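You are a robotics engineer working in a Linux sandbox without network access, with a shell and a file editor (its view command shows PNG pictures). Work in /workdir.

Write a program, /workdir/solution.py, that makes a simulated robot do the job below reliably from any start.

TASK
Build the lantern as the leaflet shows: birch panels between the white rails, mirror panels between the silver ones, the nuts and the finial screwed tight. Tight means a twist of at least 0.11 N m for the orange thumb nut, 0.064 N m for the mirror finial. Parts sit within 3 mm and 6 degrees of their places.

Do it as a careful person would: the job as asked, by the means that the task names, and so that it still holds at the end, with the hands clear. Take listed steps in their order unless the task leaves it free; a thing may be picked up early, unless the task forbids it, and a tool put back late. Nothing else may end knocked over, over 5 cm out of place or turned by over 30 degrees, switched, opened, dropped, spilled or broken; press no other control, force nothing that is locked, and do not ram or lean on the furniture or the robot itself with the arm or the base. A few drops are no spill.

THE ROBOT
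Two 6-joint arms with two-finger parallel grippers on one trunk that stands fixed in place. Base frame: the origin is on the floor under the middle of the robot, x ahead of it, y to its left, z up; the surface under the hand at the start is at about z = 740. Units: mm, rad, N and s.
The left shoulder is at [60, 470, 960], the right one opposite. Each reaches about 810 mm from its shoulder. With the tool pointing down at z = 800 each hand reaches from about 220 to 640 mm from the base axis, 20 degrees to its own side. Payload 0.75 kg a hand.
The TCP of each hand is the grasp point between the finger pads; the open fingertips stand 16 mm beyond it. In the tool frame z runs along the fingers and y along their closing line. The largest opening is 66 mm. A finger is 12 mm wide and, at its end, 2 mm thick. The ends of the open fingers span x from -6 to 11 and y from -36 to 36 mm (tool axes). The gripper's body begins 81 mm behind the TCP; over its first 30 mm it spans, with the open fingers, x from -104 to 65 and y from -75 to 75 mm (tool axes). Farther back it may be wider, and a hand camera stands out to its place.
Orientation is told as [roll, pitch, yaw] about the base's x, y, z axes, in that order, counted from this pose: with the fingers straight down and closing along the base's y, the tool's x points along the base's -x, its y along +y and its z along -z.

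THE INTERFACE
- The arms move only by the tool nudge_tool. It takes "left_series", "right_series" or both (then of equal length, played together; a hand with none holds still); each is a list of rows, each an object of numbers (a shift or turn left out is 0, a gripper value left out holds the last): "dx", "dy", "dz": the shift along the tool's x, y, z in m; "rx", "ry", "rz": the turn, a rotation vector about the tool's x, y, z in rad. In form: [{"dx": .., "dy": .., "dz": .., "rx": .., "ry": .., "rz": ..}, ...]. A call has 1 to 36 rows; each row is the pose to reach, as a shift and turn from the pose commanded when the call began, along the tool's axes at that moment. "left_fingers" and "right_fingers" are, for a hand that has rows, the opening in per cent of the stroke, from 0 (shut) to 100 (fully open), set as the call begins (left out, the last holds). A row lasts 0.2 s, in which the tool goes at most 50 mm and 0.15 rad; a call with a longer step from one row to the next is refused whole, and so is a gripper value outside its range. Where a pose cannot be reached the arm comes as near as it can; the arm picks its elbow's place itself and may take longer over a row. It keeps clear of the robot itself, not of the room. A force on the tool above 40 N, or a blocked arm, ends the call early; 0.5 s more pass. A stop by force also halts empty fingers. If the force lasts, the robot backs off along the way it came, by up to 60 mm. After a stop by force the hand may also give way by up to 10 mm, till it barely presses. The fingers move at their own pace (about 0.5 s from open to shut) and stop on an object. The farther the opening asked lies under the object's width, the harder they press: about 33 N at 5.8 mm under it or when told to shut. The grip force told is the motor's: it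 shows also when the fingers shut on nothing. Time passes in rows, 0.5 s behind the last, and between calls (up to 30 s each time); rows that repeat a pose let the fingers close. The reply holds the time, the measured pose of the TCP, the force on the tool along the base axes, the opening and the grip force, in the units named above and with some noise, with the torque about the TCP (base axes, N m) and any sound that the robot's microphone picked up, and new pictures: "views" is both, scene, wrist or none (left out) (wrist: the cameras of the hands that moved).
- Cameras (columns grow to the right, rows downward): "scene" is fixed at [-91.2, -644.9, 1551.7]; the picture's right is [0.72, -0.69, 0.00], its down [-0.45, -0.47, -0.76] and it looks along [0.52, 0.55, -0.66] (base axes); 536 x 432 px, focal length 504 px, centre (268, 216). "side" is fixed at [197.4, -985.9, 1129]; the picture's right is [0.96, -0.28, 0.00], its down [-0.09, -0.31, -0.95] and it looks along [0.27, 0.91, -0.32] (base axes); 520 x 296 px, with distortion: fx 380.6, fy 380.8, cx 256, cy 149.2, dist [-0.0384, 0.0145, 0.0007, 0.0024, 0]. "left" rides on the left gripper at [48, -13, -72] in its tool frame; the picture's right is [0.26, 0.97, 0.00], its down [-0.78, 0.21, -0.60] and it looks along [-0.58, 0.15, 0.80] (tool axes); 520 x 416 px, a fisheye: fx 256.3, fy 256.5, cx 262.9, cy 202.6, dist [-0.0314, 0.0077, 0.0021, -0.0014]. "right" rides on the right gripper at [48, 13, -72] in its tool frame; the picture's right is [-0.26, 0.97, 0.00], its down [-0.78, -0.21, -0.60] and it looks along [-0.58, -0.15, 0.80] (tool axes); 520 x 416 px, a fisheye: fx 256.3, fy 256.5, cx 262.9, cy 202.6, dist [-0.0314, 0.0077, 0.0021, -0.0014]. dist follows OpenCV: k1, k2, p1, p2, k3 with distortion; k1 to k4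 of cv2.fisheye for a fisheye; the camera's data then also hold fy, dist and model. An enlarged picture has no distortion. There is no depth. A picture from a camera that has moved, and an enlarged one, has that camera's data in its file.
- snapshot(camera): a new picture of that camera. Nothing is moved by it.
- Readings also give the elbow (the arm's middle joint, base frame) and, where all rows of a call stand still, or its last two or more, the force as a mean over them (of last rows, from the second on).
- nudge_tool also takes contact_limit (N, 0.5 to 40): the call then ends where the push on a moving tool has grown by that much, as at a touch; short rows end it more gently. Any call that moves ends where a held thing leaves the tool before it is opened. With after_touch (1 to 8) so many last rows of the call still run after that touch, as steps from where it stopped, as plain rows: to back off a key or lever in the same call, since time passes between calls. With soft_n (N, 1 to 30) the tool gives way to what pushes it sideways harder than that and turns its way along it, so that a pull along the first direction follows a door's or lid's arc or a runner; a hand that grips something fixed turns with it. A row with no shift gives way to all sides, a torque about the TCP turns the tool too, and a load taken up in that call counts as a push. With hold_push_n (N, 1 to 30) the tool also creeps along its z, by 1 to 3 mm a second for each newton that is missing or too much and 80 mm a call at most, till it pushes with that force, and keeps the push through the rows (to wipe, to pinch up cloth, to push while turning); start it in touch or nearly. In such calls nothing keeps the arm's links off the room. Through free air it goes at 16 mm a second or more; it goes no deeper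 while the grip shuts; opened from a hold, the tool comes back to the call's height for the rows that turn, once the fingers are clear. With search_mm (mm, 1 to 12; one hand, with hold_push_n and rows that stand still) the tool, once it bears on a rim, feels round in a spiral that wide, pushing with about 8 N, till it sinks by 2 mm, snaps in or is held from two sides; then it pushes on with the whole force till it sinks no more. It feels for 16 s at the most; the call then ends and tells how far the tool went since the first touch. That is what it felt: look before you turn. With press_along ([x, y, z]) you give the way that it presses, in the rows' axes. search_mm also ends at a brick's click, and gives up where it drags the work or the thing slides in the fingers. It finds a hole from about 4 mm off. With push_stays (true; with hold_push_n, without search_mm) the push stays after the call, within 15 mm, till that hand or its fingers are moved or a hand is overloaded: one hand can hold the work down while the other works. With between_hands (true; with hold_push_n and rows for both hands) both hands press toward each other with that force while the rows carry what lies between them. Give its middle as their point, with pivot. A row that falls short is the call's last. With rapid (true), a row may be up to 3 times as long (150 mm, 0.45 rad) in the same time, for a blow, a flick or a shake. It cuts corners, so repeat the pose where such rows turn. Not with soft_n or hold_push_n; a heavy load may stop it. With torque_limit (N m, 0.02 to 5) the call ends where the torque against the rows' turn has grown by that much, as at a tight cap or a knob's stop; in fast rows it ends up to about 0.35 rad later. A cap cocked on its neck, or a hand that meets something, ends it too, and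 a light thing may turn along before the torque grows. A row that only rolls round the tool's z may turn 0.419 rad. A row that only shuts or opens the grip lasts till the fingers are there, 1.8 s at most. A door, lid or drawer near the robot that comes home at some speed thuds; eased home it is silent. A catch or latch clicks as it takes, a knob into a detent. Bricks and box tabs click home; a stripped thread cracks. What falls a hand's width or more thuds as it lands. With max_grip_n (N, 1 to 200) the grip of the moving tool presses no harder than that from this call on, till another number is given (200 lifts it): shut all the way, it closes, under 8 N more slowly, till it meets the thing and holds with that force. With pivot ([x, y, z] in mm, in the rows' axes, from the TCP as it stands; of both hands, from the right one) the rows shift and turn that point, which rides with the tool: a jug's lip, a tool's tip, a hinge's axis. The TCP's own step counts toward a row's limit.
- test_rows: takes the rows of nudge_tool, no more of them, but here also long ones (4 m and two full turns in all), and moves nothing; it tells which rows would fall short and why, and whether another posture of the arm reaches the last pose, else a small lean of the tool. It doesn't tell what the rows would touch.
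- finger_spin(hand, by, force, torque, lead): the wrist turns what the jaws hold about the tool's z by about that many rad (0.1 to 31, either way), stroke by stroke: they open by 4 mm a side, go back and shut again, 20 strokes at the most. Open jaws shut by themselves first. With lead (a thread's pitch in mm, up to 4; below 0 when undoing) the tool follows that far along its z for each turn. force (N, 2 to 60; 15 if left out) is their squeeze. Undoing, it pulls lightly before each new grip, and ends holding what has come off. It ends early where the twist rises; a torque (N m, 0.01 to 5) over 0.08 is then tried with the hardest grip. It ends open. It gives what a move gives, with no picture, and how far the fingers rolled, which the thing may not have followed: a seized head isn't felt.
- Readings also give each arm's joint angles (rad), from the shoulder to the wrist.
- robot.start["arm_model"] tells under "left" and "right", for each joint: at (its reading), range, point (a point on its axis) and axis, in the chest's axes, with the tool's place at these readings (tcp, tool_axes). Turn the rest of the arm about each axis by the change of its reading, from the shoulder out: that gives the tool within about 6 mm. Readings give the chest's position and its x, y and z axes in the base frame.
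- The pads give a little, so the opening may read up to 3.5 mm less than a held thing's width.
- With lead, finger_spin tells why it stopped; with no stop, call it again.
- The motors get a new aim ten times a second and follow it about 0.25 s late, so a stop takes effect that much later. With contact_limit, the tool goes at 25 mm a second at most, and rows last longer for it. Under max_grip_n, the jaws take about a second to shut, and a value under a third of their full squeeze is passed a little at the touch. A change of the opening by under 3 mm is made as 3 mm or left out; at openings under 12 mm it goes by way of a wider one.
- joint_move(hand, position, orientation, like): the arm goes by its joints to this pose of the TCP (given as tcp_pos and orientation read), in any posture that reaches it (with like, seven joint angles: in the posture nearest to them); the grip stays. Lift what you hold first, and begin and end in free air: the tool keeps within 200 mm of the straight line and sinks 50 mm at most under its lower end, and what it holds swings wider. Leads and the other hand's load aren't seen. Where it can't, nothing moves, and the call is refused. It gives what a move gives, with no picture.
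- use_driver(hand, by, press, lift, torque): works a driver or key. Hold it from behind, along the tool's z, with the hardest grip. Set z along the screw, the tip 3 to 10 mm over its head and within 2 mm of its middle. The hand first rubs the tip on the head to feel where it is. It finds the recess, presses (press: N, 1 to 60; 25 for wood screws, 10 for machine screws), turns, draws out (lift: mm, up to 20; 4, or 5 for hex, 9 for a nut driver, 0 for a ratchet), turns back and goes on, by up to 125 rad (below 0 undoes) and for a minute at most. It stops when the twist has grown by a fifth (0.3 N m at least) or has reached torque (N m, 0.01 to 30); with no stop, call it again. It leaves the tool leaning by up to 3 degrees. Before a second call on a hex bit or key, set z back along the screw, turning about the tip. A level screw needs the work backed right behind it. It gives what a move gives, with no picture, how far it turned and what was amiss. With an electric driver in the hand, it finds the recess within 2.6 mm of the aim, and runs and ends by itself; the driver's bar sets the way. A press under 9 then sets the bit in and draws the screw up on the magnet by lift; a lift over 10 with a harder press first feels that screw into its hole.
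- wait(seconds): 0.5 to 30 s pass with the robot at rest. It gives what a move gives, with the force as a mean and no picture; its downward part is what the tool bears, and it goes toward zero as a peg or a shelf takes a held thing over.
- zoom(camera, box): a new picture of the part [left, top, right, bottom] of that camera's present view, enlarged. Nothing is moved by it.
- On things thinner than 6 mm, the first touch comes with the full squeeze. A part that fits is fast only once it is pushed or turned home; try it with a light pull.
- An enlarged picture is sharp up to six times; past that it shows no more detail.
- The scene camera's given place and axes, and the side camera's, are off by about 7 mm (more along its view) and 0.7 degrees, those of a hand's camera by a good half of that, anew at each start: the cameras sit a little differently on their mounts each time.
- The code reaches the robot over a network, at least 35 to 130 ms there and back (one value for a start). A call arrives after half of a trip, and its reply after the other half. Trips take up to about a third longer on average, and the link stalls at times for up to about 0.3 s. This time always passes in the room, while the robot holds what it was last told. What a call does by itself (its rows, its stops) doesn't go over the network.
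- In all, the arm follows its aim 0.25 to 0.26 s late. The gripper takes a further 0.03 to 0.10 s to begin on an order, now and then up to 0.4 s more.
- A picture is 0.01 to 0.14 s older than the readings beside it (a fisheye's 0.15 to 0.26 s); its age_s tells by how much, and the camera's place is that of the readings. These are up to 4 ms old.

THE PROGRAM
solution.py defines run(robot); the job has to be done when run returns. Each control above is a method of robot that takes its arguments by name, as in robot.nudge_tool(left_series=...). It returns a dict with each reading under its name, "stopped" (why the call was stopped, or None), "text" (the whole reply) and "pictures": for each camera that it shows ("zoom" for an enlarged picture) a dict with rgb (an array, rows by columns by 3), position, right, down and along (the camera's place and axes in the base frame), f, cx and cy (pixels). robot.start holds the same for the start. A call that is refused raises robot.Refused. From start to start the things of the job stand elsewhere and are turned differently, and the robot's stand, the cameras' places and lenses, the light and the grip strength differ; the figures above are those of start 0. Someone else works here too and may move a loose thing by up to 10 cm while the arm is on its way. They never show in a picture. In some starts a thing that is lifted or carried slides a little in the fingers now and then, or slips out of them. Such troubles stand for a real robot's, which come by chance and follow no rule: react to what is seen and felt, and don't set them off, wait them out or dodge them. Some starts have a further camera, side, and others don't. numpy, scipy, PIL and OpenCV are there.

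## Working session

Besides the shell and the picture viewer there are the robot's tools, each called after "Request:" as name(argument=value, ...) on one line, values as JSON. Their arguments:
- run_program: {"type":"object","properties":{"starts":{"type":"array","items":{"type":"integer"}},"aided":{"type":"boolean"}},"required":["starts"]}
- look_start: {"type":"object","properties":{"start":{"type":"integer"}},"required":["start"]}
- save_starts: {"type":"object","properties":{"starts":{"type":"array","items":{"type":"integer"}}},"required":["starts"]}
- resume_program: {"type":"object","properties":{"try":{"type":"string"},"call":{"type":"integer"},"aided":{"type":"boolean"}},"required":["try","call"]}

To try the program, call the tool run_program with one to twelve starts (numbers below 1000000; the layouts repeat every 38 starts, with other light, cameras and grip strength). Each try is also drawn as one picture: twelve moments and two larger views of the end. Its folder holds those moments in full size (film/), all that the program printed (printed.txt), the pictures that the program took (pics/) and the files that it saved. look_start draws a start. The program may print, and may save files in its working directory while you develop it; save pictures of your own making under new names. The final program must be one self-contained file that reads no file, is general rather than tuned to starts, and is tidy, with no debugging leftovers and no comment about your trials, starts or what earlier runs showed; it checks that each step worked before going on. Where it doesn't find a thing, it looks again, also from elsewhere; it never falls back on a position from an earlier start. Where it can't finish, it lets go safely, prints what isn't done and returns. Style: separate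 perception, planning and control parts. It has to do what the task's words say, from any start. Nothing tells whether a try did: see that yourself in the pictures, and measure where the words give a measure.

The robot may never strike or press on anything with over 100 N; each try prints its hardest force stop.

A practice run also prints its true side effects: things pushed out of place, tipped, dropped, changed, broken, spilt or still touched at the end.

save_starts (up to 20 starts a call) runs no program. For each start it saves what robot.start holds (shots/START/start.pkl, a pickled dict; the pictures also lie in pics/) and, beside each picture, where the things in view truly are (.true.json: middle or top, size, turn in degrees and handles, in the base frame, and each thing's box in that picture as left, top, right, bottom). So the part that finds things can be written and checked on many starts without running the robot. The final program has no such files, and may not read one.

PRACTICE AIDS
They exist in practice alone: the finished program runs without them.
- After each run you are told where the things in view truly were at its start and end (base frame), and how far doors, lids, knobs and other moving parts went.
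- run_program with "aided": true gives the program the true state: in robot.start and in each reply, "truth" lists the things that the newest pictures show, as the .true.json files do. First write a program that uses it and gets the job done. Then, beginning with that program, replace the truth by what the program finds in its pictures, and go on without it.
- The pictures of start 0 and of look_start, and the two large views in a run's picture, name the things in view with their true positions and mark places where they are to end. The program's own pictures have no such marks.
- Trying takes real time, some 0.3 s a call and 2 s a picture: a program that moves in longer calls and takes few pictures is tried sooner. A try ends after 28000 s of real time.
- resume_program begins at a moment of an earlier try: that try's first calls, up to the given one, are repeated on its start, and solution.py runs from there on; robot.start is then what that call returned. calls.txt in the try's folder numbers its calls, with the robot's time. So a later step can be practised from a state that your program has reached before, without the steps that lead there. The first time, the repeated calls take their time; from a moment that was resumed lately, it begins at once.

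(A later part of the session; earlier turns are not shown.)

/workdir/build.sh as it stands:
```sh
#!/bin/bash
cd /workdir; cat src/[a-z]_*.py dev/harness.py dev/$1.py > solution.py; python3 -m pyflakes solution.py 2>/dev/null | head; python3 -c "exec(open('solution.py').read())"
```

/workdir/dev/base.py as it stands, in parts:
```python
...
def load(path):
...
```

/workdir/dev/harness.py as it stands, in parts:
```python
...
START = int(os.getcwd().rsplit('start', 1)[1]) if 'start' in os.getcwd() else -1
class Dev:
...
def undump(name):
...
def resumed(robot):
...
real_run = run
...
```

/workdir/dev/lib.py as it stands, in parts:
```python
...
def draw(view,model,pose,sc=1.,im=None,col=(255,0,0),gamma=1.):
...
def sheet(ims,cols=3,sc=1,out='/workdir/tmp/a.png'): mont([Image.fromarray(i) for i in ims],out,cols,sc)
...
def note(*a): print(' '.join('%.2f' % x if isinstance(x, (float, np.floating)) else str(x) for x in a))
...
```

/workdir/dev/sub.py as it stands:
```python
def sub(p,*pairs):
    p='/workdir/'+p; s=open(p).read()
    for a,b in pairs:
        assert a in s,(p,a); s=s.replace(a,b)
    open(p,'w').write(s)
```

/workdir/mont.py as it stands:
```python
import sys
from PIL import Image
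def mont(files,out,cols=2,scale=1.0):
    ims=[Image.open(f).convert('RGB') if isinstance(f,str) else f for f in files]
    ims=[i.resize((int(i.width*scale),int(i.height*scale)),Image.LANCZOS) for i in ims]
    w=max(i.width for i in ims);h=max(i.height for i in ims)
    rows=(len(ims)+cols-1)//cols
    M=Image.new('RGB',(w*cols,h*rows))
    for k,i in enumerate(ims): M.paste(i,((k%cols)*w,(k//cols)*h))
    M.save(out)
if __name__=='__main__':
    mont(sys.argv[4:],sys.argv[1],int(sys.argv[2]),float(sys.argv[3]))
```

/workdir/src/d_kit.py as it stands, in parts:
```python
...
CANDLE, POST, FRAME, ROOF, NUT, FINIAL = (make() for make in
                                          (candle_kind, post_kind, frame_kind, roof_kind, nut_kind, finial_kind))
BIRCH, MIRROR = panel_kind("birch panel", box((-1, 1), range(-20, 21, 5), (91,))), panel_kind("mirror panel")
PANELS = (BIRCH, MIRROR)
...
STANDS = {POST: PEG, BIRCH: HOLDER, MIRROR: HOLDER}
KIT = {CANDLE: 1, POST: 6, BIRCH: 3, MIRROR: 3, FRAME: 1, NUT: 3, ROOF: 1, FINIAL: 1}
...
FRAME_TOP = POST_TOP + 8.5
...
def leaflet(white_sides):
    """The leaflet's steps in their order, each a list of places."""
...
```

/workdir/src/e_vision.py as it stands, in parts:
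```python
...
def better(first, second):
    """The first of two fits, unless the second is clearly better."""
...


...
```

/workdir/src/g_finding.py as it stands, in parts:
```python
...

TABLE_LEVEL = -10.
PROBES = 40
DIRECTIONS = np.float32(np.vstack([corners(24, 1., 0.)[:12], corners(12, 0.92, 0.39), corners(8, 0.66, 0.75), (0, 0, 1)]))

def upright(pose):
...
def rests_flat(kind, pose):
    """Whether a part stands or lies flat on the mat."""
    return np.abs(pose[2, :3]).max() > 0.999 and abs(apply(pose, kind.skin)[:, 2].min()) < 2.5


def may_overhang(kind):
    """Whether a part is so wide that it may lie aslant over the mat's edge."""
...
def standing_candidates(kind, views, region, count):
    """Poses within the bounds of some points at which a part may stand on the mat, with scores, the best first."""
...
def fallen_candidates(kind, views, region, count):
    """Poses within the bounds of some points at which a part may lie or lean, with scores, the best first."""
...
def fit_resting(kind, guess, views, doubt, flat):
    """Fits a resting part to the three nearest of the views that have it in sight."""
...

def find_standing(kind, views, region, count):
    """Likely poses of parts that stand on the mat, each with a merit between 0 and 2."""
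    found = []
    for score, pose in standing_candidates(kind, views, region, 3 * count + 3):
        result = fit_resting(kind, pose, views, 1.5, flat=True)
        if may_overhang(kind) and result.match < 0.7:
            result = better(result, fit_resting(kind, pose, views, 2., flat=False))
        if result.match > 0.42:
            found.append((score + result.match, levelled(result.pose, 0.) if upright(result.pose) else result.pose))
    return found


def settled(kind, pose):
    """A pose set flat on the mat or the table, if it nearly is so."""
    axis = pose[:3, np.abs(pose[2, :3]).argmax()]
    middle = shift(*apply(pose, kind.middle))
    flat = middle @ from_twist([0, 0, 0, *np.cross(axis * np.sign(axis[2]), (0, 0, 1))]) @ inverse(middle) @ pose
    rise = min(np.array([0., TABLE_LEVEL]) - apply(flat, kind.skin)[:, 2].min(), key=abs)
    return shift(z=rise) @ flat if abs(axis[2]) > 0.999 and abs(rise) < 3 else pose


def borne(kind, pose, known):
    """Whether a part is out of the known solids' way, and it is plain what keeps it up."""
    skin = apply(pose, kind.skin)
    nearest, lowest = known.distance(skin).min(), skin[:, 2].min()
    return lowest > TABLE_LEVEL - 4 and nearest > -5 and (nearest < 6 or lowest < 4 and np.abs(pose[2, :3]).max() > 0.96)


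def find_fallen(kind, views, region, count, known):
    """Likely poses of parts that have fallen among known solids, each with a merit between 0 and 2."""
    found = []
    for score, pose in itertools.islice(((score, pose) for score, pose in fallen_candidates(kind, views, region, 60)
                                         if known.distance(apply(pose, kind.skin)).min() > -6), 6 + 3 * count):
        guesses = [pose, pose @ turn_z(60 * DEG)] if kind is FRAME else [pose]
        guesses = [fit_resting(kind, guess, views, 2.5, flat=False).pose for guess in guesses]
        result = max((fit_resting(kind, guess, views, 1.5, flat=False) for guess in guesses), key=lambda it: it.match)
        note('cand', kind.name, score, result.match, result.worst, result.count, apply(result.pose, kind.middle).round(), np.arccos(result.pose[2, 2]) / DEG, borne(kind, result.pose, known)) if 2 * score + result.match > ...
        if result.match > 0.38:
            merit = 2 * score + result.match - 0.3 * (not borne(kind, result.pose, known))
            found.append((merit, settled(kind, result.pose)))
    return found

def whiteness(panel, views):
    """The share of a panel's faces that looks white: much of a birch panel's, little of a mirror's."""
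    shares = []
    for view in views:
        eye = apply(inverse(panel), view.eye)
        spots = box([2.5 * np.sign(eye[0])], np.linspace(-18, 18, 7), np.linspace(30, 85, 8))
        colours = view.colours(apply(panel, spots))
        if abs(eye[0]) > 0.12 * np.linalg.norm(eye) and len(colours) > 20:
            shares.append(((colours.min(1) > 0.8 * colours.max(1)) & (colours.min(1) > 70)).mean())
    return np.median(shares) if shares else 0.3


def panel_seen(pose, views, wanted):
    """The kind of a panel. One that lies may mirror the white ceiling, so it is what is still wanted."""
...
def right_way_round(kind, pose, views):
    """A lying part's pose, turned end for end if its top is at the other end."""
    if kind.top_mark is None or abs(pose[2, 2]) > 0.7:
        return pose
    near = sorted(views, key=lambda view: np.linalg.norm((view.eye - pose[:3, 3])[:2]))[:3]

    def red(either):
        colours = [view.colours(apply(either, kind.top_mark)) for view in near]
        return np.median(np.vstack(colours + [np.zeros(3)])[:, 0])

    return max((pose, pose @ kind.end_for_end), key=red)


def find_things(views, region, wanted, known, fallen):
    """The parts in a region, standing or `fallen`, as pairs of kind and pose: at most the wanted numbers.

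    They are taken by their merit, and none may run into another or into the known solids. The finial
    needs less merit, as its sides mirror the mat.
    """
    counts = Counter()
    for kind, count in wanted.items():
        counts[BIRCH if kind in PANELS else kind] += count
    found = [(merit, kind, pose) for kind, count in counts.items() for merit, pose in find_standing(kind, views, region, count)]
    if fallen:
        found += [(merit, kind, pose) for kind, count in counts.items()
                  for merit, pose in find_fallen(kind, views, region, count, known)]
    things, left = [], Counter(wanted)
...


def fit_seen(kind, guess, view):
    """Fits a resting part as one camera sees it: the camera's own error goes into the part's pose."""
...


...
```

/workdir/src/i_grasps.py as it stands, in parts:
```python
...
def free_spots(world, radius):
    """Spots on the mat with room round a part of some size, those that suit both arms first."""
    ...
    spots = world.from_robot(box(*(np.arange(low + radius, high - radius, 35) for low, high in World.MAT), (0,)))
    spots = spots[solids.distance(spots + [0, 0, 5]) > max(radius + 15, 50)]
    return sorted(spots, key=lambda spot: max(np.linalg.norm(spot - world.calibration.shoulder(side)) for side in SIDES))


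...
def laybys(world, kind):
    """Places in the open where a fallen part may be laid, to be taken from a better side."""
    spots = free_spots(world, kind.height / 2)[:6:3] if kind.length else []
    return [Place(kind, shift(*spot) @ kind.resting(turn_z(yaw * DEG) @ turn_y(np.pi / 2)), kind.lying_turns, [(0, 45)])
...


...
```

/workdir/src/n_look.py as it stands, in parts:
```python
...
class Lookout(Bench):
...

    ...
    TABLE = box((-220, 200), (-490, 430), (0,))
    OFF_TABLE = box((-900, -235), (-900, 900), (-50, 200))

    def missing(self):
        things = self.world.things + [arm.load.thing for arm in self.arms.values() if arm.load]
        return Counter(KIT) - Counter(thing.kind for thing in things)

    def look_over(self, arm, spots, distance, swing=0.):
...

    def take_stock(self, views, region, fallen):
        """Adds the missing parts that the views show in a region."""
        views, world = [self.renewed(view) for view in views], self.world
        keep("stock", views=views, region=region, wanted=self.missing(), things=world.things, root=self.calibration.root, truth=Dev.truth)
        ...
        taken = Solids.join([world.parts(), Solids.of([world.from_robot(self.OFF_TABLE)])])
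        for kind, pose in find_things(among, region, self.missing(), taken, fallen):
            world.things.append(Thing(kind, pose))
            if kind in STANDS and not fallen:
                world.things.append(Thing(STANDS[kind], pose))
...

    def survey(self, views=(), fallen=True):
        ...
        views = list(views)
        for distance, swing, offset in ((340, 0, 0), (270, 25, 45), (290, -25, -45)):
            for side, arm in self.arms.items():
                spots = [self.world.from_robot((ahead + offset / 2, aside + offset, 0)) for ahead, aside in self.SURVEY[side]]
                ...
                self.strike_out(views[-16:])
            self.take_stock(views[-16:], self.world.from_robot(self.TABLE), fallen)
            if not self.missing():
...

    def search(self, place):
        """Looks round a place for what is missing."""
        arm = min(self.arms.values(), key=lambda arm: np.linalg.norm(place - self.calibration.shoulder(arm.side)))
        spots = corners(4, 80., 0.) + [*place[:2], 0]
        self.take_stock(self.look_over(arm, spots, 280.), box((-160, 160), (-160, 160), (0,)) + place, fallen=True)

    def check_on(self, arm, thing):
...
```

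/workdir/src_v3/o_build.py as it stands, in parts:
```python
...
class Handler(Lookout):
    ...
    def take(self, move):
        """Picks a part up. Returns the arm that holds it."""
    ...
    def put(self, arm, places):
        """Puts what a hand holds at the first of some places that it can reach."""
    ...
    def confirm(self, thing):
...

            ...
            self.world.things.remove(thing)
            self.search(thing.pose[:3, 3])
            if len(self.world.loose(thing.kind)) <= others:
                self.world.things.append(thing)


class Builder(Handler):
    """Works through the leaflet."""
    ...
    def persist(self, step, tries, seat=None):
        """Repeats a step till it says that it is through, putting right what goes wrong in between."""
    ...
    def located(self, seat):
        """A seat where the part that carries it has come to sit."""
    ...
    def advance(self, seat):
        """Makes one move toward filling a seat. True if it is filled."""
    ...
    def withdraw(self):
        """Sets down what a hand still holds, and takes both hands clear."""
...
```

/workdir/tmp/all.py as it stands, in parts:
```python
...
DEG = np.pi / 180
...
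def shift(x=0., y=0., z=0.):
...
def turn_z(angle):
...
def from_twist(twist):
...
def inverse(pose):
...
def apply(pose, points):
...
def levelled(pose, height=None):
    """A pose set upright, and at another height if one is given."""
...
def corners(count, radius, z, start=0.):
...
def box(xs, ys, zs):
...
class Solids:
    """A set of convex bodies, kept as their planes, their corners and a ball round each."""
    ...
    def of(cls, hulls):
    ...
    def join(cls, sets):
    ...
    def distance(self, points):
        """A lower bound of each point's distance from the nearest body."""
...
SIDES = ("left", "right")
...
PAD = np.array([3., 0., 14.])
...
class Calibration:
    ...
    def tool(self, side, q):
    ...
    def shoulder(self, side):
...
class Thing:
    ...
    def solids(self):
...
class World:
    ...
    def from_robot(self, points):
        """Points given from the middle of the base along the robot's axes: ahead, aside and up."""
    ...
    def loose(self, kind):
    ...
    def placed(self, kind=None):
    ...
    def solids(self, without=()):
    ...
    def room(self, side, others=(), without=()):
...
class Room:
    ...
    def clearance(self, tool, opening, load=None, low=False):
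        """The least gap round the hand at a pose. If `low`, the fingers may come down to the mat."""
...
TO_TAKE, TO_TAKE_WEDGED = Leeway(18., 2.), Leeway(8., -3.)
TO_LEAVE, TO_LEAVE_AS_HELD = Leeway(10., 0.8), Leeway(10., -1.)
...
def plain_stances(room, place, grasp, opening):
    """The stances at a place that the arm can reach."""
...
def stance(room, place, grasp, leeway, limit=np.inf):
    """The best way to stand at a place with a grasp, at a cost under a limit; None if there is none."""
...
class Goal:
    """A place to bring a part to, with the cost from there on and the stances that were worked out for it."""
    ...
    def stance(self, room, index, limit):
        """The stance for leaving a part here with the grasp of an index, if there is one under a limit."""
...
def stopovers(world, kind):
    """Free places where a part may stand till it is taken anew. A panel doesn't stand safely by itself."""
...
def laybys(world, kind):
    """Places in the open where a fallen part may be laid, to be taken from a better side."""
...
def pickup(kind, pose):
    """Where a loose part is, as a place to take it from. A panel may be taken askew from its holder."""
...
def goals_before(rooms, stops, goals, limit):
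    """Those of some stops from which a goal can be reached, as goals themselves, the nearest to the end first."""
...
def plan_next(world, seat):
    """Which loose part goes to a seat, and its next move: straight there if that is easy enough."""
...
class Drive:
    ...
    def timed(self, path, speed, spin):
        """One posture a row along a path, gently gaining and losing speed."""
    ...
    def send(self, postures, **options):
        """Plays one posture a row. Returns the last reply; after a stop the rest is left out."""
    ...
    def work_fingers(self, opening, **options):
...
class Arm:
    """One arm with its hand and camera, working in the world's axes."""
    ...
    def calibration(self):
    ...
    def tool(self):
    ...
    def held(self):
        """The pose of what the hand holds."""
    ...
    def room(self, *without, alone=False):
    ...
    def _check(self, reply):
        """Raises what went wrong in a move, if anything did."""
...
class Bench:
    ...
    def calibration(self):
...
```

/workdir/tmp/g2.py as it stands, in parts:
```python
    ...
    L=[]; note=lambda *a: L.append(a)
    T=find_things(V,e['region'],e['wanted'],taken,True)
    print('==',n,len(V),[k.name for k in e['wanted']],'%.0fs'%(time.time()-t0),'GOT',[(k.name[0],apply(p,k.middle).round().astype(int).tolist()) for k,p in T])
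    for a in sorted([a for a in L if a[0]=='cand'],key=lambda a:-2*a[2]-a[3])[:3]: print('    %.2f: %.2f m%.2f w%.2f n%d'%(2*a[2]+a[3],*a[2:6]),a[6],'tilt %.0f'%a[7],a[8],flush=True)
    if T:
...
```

```bash
cd /workdir && python3 - <<'E'
exec(open('/workdir/dev/sub.py').read())
s=open('src/g_finding.py').read()
a=s.index('def find_standing'); b=s.index('def whiteness')
s=s[:a]+'''def find_standing(kind, views, region, count):
    """Poses of parts that seem to stand on the mat, each with the margin by which it passed.

    The finial needs less merit than the rest, as its sides mirror the mat.
    """
    for score, pose in standing_candidates(kind, views, region, 3 * count + 3):
        result = fit_resting(kind, pose, views, 1.5, flat=True)
        if may_overhang(kind) and result.match < 0.7:
            result = better(result, fit_resting(kind, pose, views, 2., flat=False))
        margin = score + result.match - (0.88 if kind is FINIAL else 1.05)
        if result.match > 0.42 and margin > 0:
            yield margin, levelled(result.pose, 0.) if upright(result.pose) else result.pose


def flattened(kind, pose):
    """The nearest pose in which a part stands or lies flat, on one of the LEVELS if it is close to that."""
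    axis = pose[:3, np.abs(pose[2, :3]).argmax()]
    turn = np.cross(axis * np.sign(axis[2]), (0, 0, 1))
    middle = shift(*apply(pose, kind.middle))
    flat = middle @ from_twist([0, 0, 0, *turn / np.sinc(np.arccos(min(1, abs(axis[2]))) / np.pi)]) @ inverse(middle) @ pose
    rise = min(LEVELS - apply(flat, kind.skin)[:, 2].min(), key=abs)
    return shift(z=rise) @ flat if abs(rise) < 5 else flat


def fit_fallen(kind, guess, views):
    """Fits a part that has fallen. It lies flat, unless it clearly fits better aslant."""
    guesses = [guess, guess @ turn_z(60 * DEG)] if kind is FRAME else [guess]
    fits = [fit_resting(kind, fit_resting(kind, pose, views, 2.5, False).pose, views, 1.5, False) for pose in guesses]
    aslant = max(fits, key=lambda result: result.match)
    flat = fit_resting(kind, flattened(kind, aslant.pose), views, 1.5, flat=True)
    return better(flat._replace(pose=flattened(kind, flat.pose)), aslant)


def borne(kind, pose, known):
    """Whether it is plain what keeps a part up: the mat or the table, or one of the known solids."""
    skin = apply(pose, kind.skin)
    on_ground = skin[:, 2].min() < 4 and np.abs(pose[2, :3]).max() > 0.96
    return skin[:, 2].min() > TABLE_LEVEL - 4 and (on_ground or known.distance(skin).min() < 6)


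def find_fallen(kind, views, region, count, known, least):
    """Poses of parts that seem to have fallen among known solids, each with its margin over the least merit."""
    clear = ((score, pose) for score, pose in fallen_candidates(kind, views, region, 60)
             if known.distance(apply(pose, kind.skin)).min() > -6)
    for score, pose in itertools.islice(clear, 6 + 3 * count):
        result = fit_fallen(kind, pose, views)
        merit = 2 * score + (result.match + result.worst) / 2 - 10 / (result.count + 1) - 0.3 * (not borne(kind, result.pose, known))
        note('cand', kind.name, merit, score, result.match, result.worst, result.count, apply(result.pose, kind.middle).round(), np.arccos(result.pose[2, 2]) / DEG, borne(kind, result.pose, known)) if merit > .7 else None
        if merit > least:
            yield merit - least, result.pose


'''+s[b:]
a=s.index('def find_things'); b=s.index('def fit_seen')
s=s[:a]+'''def find_things(views, region, wanted, known, least_fallen):
    """The parts in a region, as pairs of kind and pose: at most the wanted numbers.

    Fallen parts are searched for only if a least merit is given for them. The surest parts are taken
    first, and none may run into another or into the known solids.
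    """
    counts, found = Counter(), []
    for kind, count in wanted.items():
        counts[BIRCH if kind in PANELS else kind] += count
    for kind, count in counts.items():
        fallen = find_fallen(kind, views, region, count, known, least_fallen) if least_fallen else ()
        found += [(margin, kind, pose) for margin, pose in (*find_standing(kind, views, region, count), *fallen)]
    things, left = [], Counter(wanted)
    for margin, kind, pose in sorted(found, key=lambda entry: -entry[0]):
        if kind in PANELS:
            kind = panel_seen(pose, views, left)
        note("found", kind.name, margin, pose[:3, 3], pose[2, 2], left[kind], known.distance(apply(pose, kind.skin)).min())
        over_middle = apply(pose, kind.solids.balls[0, :3]) + box((0,), (0,), (0, 5, 10))
        clear = (known.distance(apply(pose, kind.skin)).min() > (-4.5 if least_fallen else -1)
                 and known.distance(over_middle).min() > 1)
        if clear and left[kind] > 0:
            things.append((kind, right_way_round(kind, pose, views)))
            known = Solids.join([known, Solids.of([apply(pose, kind.skin)])])
            left[kind] -= 1
    return things


'''+s[b:]
open('src/g_finding.py','w').write(s)
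sub('src/g_finding.py',("TABLE_LEVEL = -10.\n","TABLE_LEVEL = -10.\nLEVELS = np.array([TABLE_LEVEL, 0., FRAME_TOP])\n"),
("    if kind.top_mark is None or abs(pose[2, 2]) > 0.7:","    if kind.top_mark is None or pose[2, 2] > 0.9:"))
E
sed -i "s/T=find_things(V,e\['region'\],e\['wanted'\],taken,True)/T=find_things(V,e['region'],e['wanted'],taken,1.0)/; s/key=lambda a:-2\*a\[2\]-a\[3\])\[:3\]: print('    %.2f: %.2f m%.2f w%.2f n%d'%(2\*a\[2\]+a\[3\],\*a\[2:6\]),a\[6\],'tilt %.0f'%a\[7\],a\[8\]/key=lambda a:-a[2])[:3]: print('    %.2f: %.2f m%.2f w%.2f n%d'%a[2:7],a[7],'tilt %.0f'%a[8],a[9]/" tmp/g2.py
export OMP_NUM_THREADS=1 OPENBLAS_NUM_THREADS=1
(python3 tmp/g2.py b 018_382_242 018_382_362 018_382_388 018_384_78 018_384_254 018_384_268 018_384_340 018_386_87 018_390_214 018_390_298 018_390_350 018_47_654 019_115_103 019_392_194 019_392_243 019_47_187 > tmp/o1.txt 2>&1 &)
timeout 570 python3 tmp/g2.py a 018_132_391 018_132_438 018_52_457 018_52_498 018_52_567 019_122_397 019_129_404 019_129_523 018_117_548 018_47_474 018_47_346 018_47_371 > tmp/o2.txt 2>&1; sleep 20; cat tmp/o1.txt tmp/o2.txt
```

```text
== 018_382_242 4 ['post'] 7s GOT [('p', [201, 192, 47])]
    1.27: 0.31 m0.72 w0.64 n341 [202. 192.  44.] tilt 1 True
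    1.04: 0.28 m0.58 w0.50 n157 [207. 264.  47.] tilt 0 True
    0.88: 0.26 m0.50 w0.43 n92 [37. 63. 15.] tilt 94 True
== 018_382_362 4 ['post'] 8s GOT [('p', [-25, -26, 31])]
    1.23: 0.36 m0.66 w0.46 n212 [-25. -26.  31.] tilt 84 True
    0.91: 0.24 m0.50 w0.45 n167 [20. 27. 28.] tilt 85 True
    0.86: 0.25 m0.48 w0.33 n190 [-35.  69.   8.] tilt 90 True
== 018_382_388 12 ['post'] 45s GOT [('p', [-25, -27, 32])]
    1.19: 0.35 m0.59 w0.46 n270 [-25. -27.  32.] tilt 85 True
    1.01: 0.27 m0.55 w0.45 n290 [  47. -244.   -2.] tilt 90 True
    0.98: 0.28 m0.57 w0.35 n221 [19. 54. 21.] tilt 90 True
== 018_384_78 4 ['candle'] 8s GOT [('c', [-14, -155, 37])]
    1.52: 0.33 m0.94 w0.87 n228 [ -14. -155.   37.] tilt 0 True
    0.88: 0.27 m0.75 w0.60 n244 [  22. -247.   28.] tilt 57 False
    0.72: 0.23 m0.68 w0.52 n218 [  22. -228.   41.] tilt 52 False
== 018_384_254 4 ['post'] 5s GOT [('p', [101, 158, 47])]
    1.19: 0.31 m0.64 w0.61 n160 [203. 266.  47.] tilt 0 True
    1.09: 0.31 m0.54 w0.47 n341 [101. 158.  47.] tilt 0 True
    0.93: 0.32 m0.44 w0.18 n302 [29. 65. 22.] tilt 90 True
== 018_384_268 4 ['post'] 7s GOT []
    1.32: 0.34 m0.71 w0.66 n237 [203. 266.  47.] tilt 0 True
    0.92: 0.21 m0.62 w0.46 n318 [101. 157.  47.] tilt 0 True
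    0.84: 0.20 m0.49 w0.44 n276 [306. 315.  -2.] tilt 90 True
== 018_384_340 4 ['post'] 6s GOT []
    0.98: 0.30 m0.57 w0.27 n197 [ 61. 128.   8.] tilt 90 True
    0.85: 0.21 m0.49 w0.45 n276 [306. 316.  -2.] tilt 90 True
    0.76: 0.22 m0.39 w0.34 n245 [335. 168.  20.] tilt 90 True
== 018_386_87 4 ['candle'] 5s GOT []
    0.87: 0.30 m0.37 w0.27 n211 [-20.  37.  34.] tilt 90 True
    0.83: 0.28 m0.37 w0.27 n230 [-25.  12.  55.] tilt 54 True
    0.82: 0.25 m0.44 w0.29 n232 [-51.  -5.  39.] tilt 90 True
== 018_390_214 4 ['post'] 6s GOT [('p', [95, -4, 17])]
    1.11: 0.32 m0.63 w0.40 n251 [95. -4. 17.] tilt 71 True
    1.03: 0.34 m0.51 w0.29 n258 [95. -0. 22.] tilt 73 True
    0.89: 0.27 m0.49 w0.28 n252 [33. 59. 15.] tilt 90 True
== 018_390_298 12 ['post'] 47s GOT [('p', [92, 0, 23])]
    1.19: 0.30 m0.73 w0.52 n264 [92. -0. 23.] tilt 67 True
    1.15: 0.32 m0.62 w0.47 n207 [215.  91.  39.] tilt 90 True
    1.03: 0.29 m0.56 w0.41 n261 [94.  6. 35.] tilt 90 True
== 018_390_350 16 ['post', 'birch panel'] 159s GOT [('p', [213, 105, 55]), ('b', [210, 92, 13])]
    1.07: 0.33 m0.64 w0.30 n170 [213. 105.  55.] tilt 90 True
    1.06: 0.34 m0.49 w0.32 n342 [210.  92.  13.] tilt 90 True
    1.03: 0.32 m0.50 w0.36 n276 [224.  82.  27.] tilt 98 True
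== 018_132_391 4 ['birch panel'] 18s GOT [('b', [-71, 119, 46])]
    0.94: 0.27 m0.48 w0.37 n339 [-51. 111.  14.] tilt 90 True
    0.87: 0.28 m0.63 w0.06 n339 [-108.  155.   -8.] tilt 90 True
    0.86: 0.27 m0.63 w0.06 n339 [-124.  146.   -8.] tilt 90 True
== 018_132_438 4 ['birch panel'] 17s GOT [('b', [48, 216, 2]), ('b', [-69, 118, 46])]
    1.58: 0.44 m0.80 w0.65 n363 [ 48. 216.   2.] tilt 90 True
    1.03: 0.29 m0.57 w0.43 n206 [32. 68. 33.] tilt 70 True
    0.97: 0.33 m0.64 w0.03 n340 [-48. 188.  -8.] tilt 90 True
== 018_52_457 4 ['birch panel', 'mirror panel'] 16s GOT [('b', [46, 164, 2]), ('m', [42, 73, 23])]
    1.77: 0.48 m0.89 w0.80 n336 [ 46. 164.   2.] tilt 90 True
    1.13: 0.35 m0.52 w0.43 n227 [42. 73. 23.] tilt 90 True
    0.96: 0.31 m0.43 w0.31 n333 [ 41. 130.   2.] tilt 90 True
== 018_52_498 4 ['birch panel'] 18s GOT [('b', [33, 72, 31])]
    1.51: 0.38 m0.88 w0.81 n123 [ 47. 168.   0.] tilt 90 True
    1.00: 0.31 m0.49 w0.31 n345 [33. 72. 31.] tilt 70 True
    0.96: 0.27 m0.53 w0.38 n316 [-27.  72.  31.] tilt 68 True
== 018_52_567 4 ['birch panel'] 16s GOT [('b', [33, 71, 31])]
    1.28: 0.36 m0.73 w0.46 n275 [ 44. 169.   7.] tilt 83 True
    1.05: 0.31 m0.54 w0.38 n329 [33. 71. 31.] tilt 69 True
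    0.80: 0.30 m0.33 w0.14 n262 [ 31. 139.   7.] tilt 89 True
== 019_122_397 4 ['birch panel'] 12s GOT [('b', [-148, 130, -8])]
    1.09: 0.36 m0.67 w0.12 n302 [-148.  130.   -8.] tilt 90 True
    0.96: 0.30 m0.63 w0.17 n227 [-279.   56.   -8.] tilt 90 True
    0.82: 0.25 m0.51 w0.19 n226 [-72.   5.  18.] tilt 88 True
== 019_129_404 4 ['mirror panel'] 12s GOT [('m', [-145, 103, 4])]
    1.51: 0.40 m0.81 w0.67 n347 [-145.  103.    4.] tilt 89 True
    0.97: 0.28 m0.57 w0.35 n249 [-99. 193.  12.] tilt 88 True
    0.94: 0.32 m0.61 w0.06 n321 [-67. 177.  -8.] tilt 90 True
== 019_129_523 4 ['mirror panel'] 20s GOT [('m', [-1, 217, -8])]
    1.28: 0.38 m0.75 w0.35 n308 [ -1. 217.  -8.] tilt 90 True
    1.19: 0.32 m0.73 w0.41 n347 [-121.  147.   -8.] tilt 90 True
    0.86: 0.25 m0.57 w0.20 n323 [ 18. 209.  20.] tilt 91 True
== 018_117_548 4 ['mirror panel'] 19s GOT [('m', [309, 44, 46])]
    0.92: 0.36 m0.40 w0.04 n362 [404.  74.  -8.] tilt 90 True
    0.88: 0.28 m0.46 w0.23 n363 [221. -31.   2.] tilt 90 True
    0.81: 0.32 m0.37 w0.02 n363 [392.  72.  12.] tilt 91 True
== 018_47_474 4 ['mirror panel'] 18s GOT [('m', [231, 5, 46])]
    0.88: 0.30 m0.39 w0.23 n344 [256.  53.  11.] tilt 90 True
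    0.86: 0.32 m0.31 w0.20 n340 [267.  32.   8.] tilt 78 True
    0.82: 0.29 m0.35 w0.22 n285 [330.  96.   2.] tilt 90 True
== 018_47_346 4 ['birch panel'] 14s GOT [('b', [309, 149, 46])]
    0.77: 0.24 m0.43 w0.23 n342 [247. 112.  13.] tilt 90 True
    0.76: 0.30 m0.24 w0.20 n201 [263.  39.  17.] tilt 69 True
    0.72: 0.24 m0.36 w0.19 n369 [199.  86.  47.] tilt 0 True
== 018_47_371 12 ['birch panel'] 112s GOT [('b', [309, 149, 46])]
    1.06: 0.32 m0.60 w0.31 n243 [ 61. 281.  47.] tilt 0 True
    0.97: 0.33 m0.57 w0.11 n334 [-77. 198.  47.] tilt 0 True
    0.92: 0.37 m0.61 w0.42 n245 [ -1. 242.  71.] tilt 0 False
```

```bash
cd /workdir && python3 - <<'E'
exec(open('/workdir/dev/sub.py').read())
sub('src/g_finding.py',('''    """Whether a part stands or lies flat on the mat."""
    return np.abs(pose[2, :3]).max() > 0.999 and abs(apply(pose, kind.skin)[:, 2].min()) < 2.5
''','''    """Whether a part stands or lies flat on one of the LEVELS."""
    return np.abs(pose[2, :3]).max() > 0.999 and np.abs(LEVELS - apply(pose, kind.skin)[:, 2].min()).min() < 2.5
'''))
sub('src/n_look.py',
('''    OFF_TABLE = box((-900, -235), (-900, 900), (-50, 200))
''','''    OFF_TABLE = box((-900, -235), (-900, 900), (-50, 200))
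    # The merits at which a fallen part counts as found: the longer the search, the less is asked.
    SURE, LIKELY, MAYBE = 1.3, 1.15, 1.02
'''),
('''    def take_stock(self, views, region, fallen):
        """Adds the missing parts that the views show in a region."""
''','''    def take_stock(self, views, region, least_fallen=None):
        """Adds the missing parts that the views show in a region, with fallen ones if a merit is given for them."""
'''),
("taken, fallen):","taken, least_fallen):"),
("if kind in STANDS and not fallen:","if kind in STANDS and not least_fallen:"),
('''        for distance, swing, offset in ((340, 0, 0), (270, 25, 45), (290, -25, -45)):
''','''        for distance, swing, offset, merit in ((340, 0, 0, self.LIKELY), (270, 25, 45, self.LIKELY), (290, -25, -45, self.MAYBE)):
'''),
("self.world.from_robot(self.TABLE), fallen)","self.world.from_robot(self.TABLE), merit if fallen else None)"),
('''    def search(self, place):
        """Looks round a place for what is missing."""
        arm = min(self.arms.values(), key=lambda arm: np.linalg.norm(place - self.calibration.shoulder(arm.side)))
        spots = corners(4, 80., 0.) + [*place[:2], 0]
        self.take_stock(self.look_over(arm, spots, 280.), box((-160, 160), (-160, 160), (0,)) + place, fallen=True)
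''','''    def search(self, place, merits=(SURE, LIKELY)):
        """Looks round a place for what is missing, from farther afield for each merit."""
        arm = min(self.arms.values(), key=lambda arm: np.linalg.norm(place - self.calibration.shoulder(arm.side)))
        views, middle = [], np.r_[place[:2], 0]
        for merit, (radius, turn, swing) in zip(merits, ((80., 0, 0), (125., 45, 25))):
            if self.missing():
                views += self.look_over(arm, middle + corners(4, radius, 0., turn * DEG), 280., swing * DEG)
                self.take_stock(views, middle + box((-2, 2), (-2, 2), (0,)) * radius, merit)
'''))
sub('src/o_build.py',("self.search(thing.pose[:3, 3])\n            if len","self.search(thing.pose[:3, 3], [self.SURE])\n            if len"))
E
cat > dev/e16.py <<'E'
# full runs with forced drops. 380..759: frame, nut, roof; 760..1139: + panels; 1140..: + candle, posts
MODE = START // 380
if MODE:
    Dev.most_time = 2700; Dev.most_troubles = 30; Dev.most_wall = 2.2 * 3600
    RND = np.random.default_rng(START); old_travel = Arm.travel
    LEFT = Counter({FRAME: 2, NUT: 2, ROOF: 1})
    if MODE >= 2: LEFT.update({BIRCH: 1, MIRROR: 1})
    if MODE >= 3: LEFT.update({CANDLE: 1, POST: 2})
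    def travel(self, q, opening=None, **options):
        kind = self.load and self.load.thing.kind
        if kind and LEFT[kind] > 0 and (KIT[kind] == 1 or RND.random() < (0.6 if KIT[kind] == 3 else 0.4)):
            route = self.room().route(self.drive.goal, q, self.drive.opening, self.load)
            if route is not None:
                P = self.drive.timed(route, 220., 0.68); n = 1 + int(RND.uniform(0.15, 0.95) * (len(P) - 1)); LEFT[kind] -= 1
                self.drive.send(P[:n]); note('DROPPED', kind.name, self.held[:3, 3], n, len(P))
                self.drive.work_fingers(self.load.grasp.width + 12); self._check(self.drive.work_fingers(0.))
        return old_travel(self, q, opening, **options)
    Arm.travel = travel
    def build(self):
        while self.todo:
            if self.todo[0].on and not self.world.placed(self.todo[0].on) or self.todo[0].kind is NUT and not self.world.placed(FRAME): return
            if self.todo[0].kind is FINIAL: return
            seat = self.located(self.todo[0])
            try: self.persist(lambda: self.advance(seat), 6, seat)
            except Hopeless as e:
                note('HOPELESS', e)
                if any(a.load for a in self.arms.values()) or self.missing(): return
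                for t in self.world.loose(seat.kind):
                    if not upright(t.pose): t.placed = True
            self.todo.pop(0)
    Builder.build = build
def main(robot):
    b = resumed(robot)
    if b is None: return real_run(robot)
    b.build(); b.withdraw()
E
./build.sh e16; cat > tmp/p5.py <<'E'
exec(open('/workdir/dev/lib.py').read())
b=undump('/workdir/runs/019_start115/cp0103.pkl'); W=b.world; W.slots=[]; seat=b.todo[0]
t=W.loose(CANDLE)[0]; print(t.pose)
for _ in range(4):
    t0=time.time()
    try: m=plan_next(W,seat)
    except Trouble as e: print(e,time.time()-t0); break
    print(m.take.side,m.cost,m.place is seat,m.place.pose[:3,3],m.place.pose[2,2],np.arccos(-m.take.tool[2,2])/DEG,np.arccos(-m.put.tool[2,2])/DEG,time.time()-t0)
    m.thing.pose=m.place.pose
    if m.place is seat: break
E
OMP_NUM_THREADS=1 python3 tmp/p5.py
```

```text
[[  0.01  -0.97  -0.23 159.82]
 [  0.04   0.23  -0.97  32.56]
 [  1.    -0.     0.04  23.43]
 [  0.     0.     0.     1.  ]]Traceback (most recent call last):
  File "<string>", line 1, in <module>
    exec(open('solution.py').read())
    ~~~~^^^^^^^^^^^^^^^^^^^^^^^^^^^^
  File "<string>", line 2805, in <module>
  File "numpy/random/_generator.pyx", line 5082, in numpy.random._generator.default_rng
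  File "numpy/random/_pcg64.pyx", line 123, in numpy.random._pcg64.PCG64.__init__
  File "numpy/random/bit_generator.pyx", line 535, in numpy.random.bit_generator.BitGenerator.__init__
  File "numpy/random/bit_generator.pyx", line 315, in numpy.random.bit_generator.SeedSequence.__init__
  File "numpy/random/bit_generator.pyx", line 389, in numpy.random.bit_generator.SeedSequence.get_assembled_entropy
  File "numpy/random/bit_generator.pyx", line 140, in numpy.random.bit_generator._coerce_to_uint32_array
  File "numpy/random/bit_generator.pyx", line 70, in numpy.random.bit_generator._int_to_uint32_array
ValueError: expected non-negative integer
Traceback (most recent call last):
  File "/workdir/tmp/p5.py", line 6, in <module>
    try: m=plan_next(W,seat)
           ~~~~~~~~~^^^^^^^^
  File "/workdir/tmp/all.py", line 1736, in plan_next
    best = best_leg(rooms, starts, goals, TO_TAKE, WORST_COST)
  File "/workdir/tmp/all.py", line 1719, in best_leg
    best = plan_move(rooms, starts, goal, leeway, best.cost - 0.3 if best else limit) or best
           ~~~~~~~~~^^^^^^^^^^^^^^^^^^^^^^^^^^^^^^^^^^^^^^^^^^^^^^^^^^^^^^^^^^^^^^^^^
  File "/workdir/tmp/all.py", line 1645, in plan_move
    put = goal.stance(room, index, limit - spent)
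  File "/workdir/tmp/all.py", line 1635, in stance
    put = stance(room, self.place, self.place.kind.grasps[index], TO_LEAVE, limit)
  File "/workdir/tmp/all.py", line 1611, in stance
    for option in sorted(options, key=lambda option: option.cost):
                  ~~~~~~^^^^^^^^^^^^^^^^^^^^^^^^^^^^^^^^^^^^^^^^^
  File "/workdir/tmp/all.py", line 1575, in plain_stances
    for turn, skew, (slack, cost) in itertools.product(place.turns, place.skews, place.slacks):
                    ^^^^^^^^^^^^^
TypeError: cannot unpack non-iterable float object
```

```bash
cd /workdir && sed -i 's/^MODE = START \/\/ 380/MODE = max(START, 0) \/\/ 380/' dev/e16.py && ./build.sh e16; sed -i 's/seat=b.todo\[0\]/seat=leaflet([0,2,4])[0][0]/' tmp/p5.py; OMP_NUM_THREADS=1 python3 tmp/p5.py
```

```text
[[  0.01  -0.97  -0.23 159.82]
 [  0.04   0.23  -0.97  32.56]
 [  1.    -0.     0.04  23.43]
 [  0.     0.     0.     1.  ]]
no way to bring the candle to its place 9.229207992553711
```

```bash
cd /workdir && cat > tmp/p6.py <<'E'
exec(open('/workdir/dev/lib.py').read())
b=undump('/workdir/runs/019_start115/cp0103.pkl'); W=b.world; W.slots=[]; seat=leaflet([0,2,4])[0][0]
t=W.loose(CANDLE)[0]
print(apply(inverse(W.calibration.root),t.pose[:3,3]), inverse(W.calibration.root)[:3,:3]@t.pose[:3,2])
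for side in SIDES:
    room=W.room(side); P=pickup(CANDLE,t.pose)
    for g in CANDLE.grasps:
        tilt=np.arccos(-g.tool[2,2])/DEG
        if tilt<45: continue
        o=list(plain_stances(room,P,g,62.))
        if o: print(side,round(tilt),round(g.cost,1),apply(g.tool,PAD),[(round(s.cost,1),round(np.arccos(-s.tool[2,2])/DEG),round(room.clearance(s.tool,62.,low=True),1),round(room.clearance(s.tool,52.,low=True),1)) for s in o])
E
OMP_NUM_THREADS=1 python3 tmp/p6.py; python3 - <<'E'
exec(open('/workdir/dev/lib.py').read())
e=undump('/workdir/tmp/fall/019_115_103.pkl')
sheet([draw(v,None,None,gamma=.8) for v in e['views']],4,.75)
E
```

```text
[499.34  84.36 774.63] [ 0.73 -0.69  0.04]
left 100 5.0 [ 6.7  0.  26. ] [(np.float64(0.3), 12, np.float64(-1.4), np.float64(-1.9))]
left 115 5.0 [ 5.81  0.   26.  ] [(np.float64(0.2), 27, np.float64(-5.1), np.float64(-5.1))]
```

View /workdir/tmp/a.png

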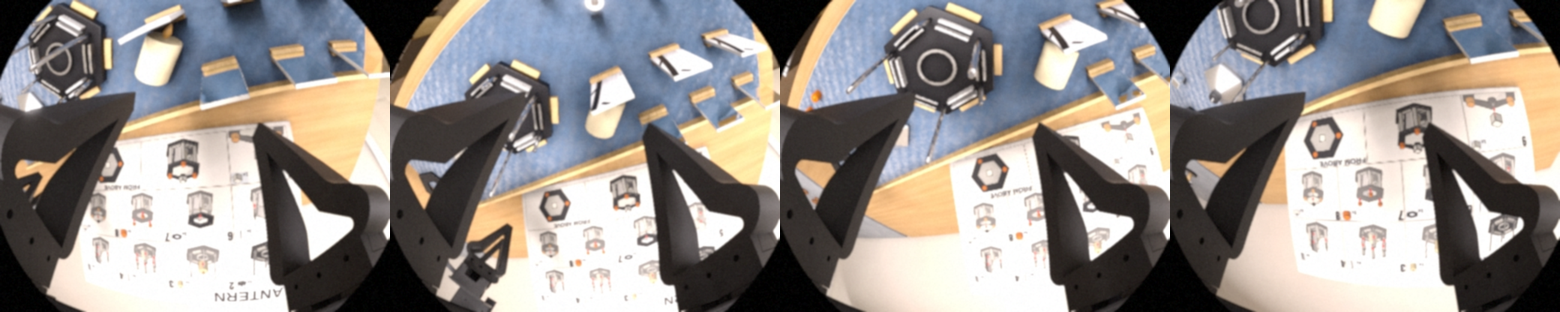

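```bash
cd /workdir && cat > tmp/p6.py <<'E'
exec(open('/workdir/dev/lib.py').read())
b=undump('/workdir/runs/019_start115/cp0103.pkl'); W=b.world; W.slots=[]; seat=leaflet([0,2,4])[0][0]
t=W.loose(CANDLE)[0]; rooms=[W.room(s) for s in SIDES]; R=inverse(W.calibration.root)
G=[Goal(seat)]; G+=goals_before(rooms,stopovers(W,CANDLE),G,36)
for g in G: print('stop',apply(R,g.place.pose[:3,3]),g.to_go)
L=laybys(W,CANDLE); E=goals_before(rooms,L,G[:4],36)
print(len(L))
for g in E: print('layby',apply(R,g.place.pose[:3,3]),R[:3,:3]@g.place.pose[:3,2],g.to_go)
room=rooms[0]
for g in CANDLE.grasps:
    s=stance(room,pickup(CANDLE,t.pose),g,TO_TAKE_WEDGED)
    if s: print('take',np.arccos(-g.tool[2,2])/DEG,s.cost,[bool(stance(room,l,g,TO_LEAVE)) for l in L])
E
OMP_NUM_THREADS=1 python3 tmp/p6.py
```

```text
stop [446.48 -69.93 766.99] 0.0
stop [ 388.48 -197.93  751.19] 2.649490021782002
stop [318.48  12.07 751.19] 2.650589774109206
stop [318.48 -92.93 751.19] 2.6751279999327466
stop [ 318.48 -162.93  751.19] 2.684377778983922
stop [318.48 -57.93 751.19] 2.716078500140537
stop [ 318.48 -197.93  751.19] 2.74698415260412
16
layby [ 400.39 -201.67  773.19] [-0.86  0.51  0.  ] 7.485232328645879
layby [ 359.17 -147.12  773.19] [ 0.25 -0.97  0.  ] 7.508454495759635
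layby [ 404.29 -173.62  773.19] [-0.97 -0.25  0.  ] 7.722222713230534
layby [ 336.58 -164.2   773.19] [ 0.86 -0.51  0.  ] 7.921891608734611
layby [ 387.22 -151.03  773.19] [-0.51 -0.86  0.  ] 8.205064251616328
take 100.0 5.611693975594237 [False, False, False, False, False, False, False, False, False, False, False, False, False, False, False, False]
```

```bash
cd /workdir && python3 - <<'E'
exec(open('/workdir/dev/sub.py').read())
sub('src/i_grasps.py',("> max(radius + 15, 50)]","> max(radius + 8, 45)]"),("free_spots(world, kind.height / 2)[:6:3]","free_spots(world, kind.height / 2)[:9:2]"))
E
OMP_NUM_THREADS=1 python3 tmp/p5.py
```

```text
[[  0.01  -0.97  -0.23 159.82]
 [  0.04   0.23  -0.97  32.56]
 [  1.    -0.     0.04  23.43]
 [  0.     0.     0.     1.  ]]
no way to bring the candle to its place 15.674261808395386
```

```bash
cd /workdir && cat >> tmp/p6.py <<'E'
print([apply(R,s)[:2].round().tolist() for s in free_spots(W,37)[:12]])
E
OMP_NUM_THREADS=1 python3 tmp/p6.py | tail -14
```

```text
layby [ 369.29 -138.62  773.19] [-0.97 -0.25  0.  ] 7.67178376459196
layby [ 404.29 -173.62  773.19] [-0.97 -0.25  0.  ] 7.722222713230534
layby [ 297.68 -262.24  773.19] [0.97 0.25 0.  ] 7.82690416988039
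layby [ 342.8  -253.74  773.19] [-0.25  0.97  0.  ] 7.919016433301699
layby [ 336.58 -164.2   773.19] [ 0.86 -0.51  0.  ] 7.921891608734611
layby [ 352.22 -221.03  773.19] [-0.51 -0.86  0.  ] 7.9798726152549
layby [ 352.22 -186.03  773.19] [-0.51 -0.86  0.  ] 8.134038284209742
layby [ 387.22 -151.03  773.19] [-0.51 -0.86  0.  ] 8.205064251616328
layby [ 352.22 -116.03  773.19] [-0.51 -0.86  0.  ] 8.605364349305777
layby [ 369.29 -208.62  773.19] [-0.97 -0.25  0.  ] 8.71992952723146
layby [ 369.29 -243.62  773.19] [-0.97 -0.25  0.  ] 8.896694904840334
layby [ 301.58 -129.2   773.19] [ 0.86 -0.51  0.  ] 9.038475985918815
take 100.0 5.611693975594237 [True, False, False, False, False, False, True, False, False, False, False, False, False, False, False, False, False, False, False, False, False, False, False, False, False, False, False, False, False, False, False, False, False, False, False, False, False, False, False, False]
[[368.0, 27.0], [403.0, 62.0], [333.0, -148.0], [333.0, -183.0], [368.0, -183.0], [403.0, -183.0], [333.0, -218.0], [368.0, -218.0], [333.0, -253.0], [368.0, -253.0], [473.0, -358.0], [543.0, -323.0]]
```

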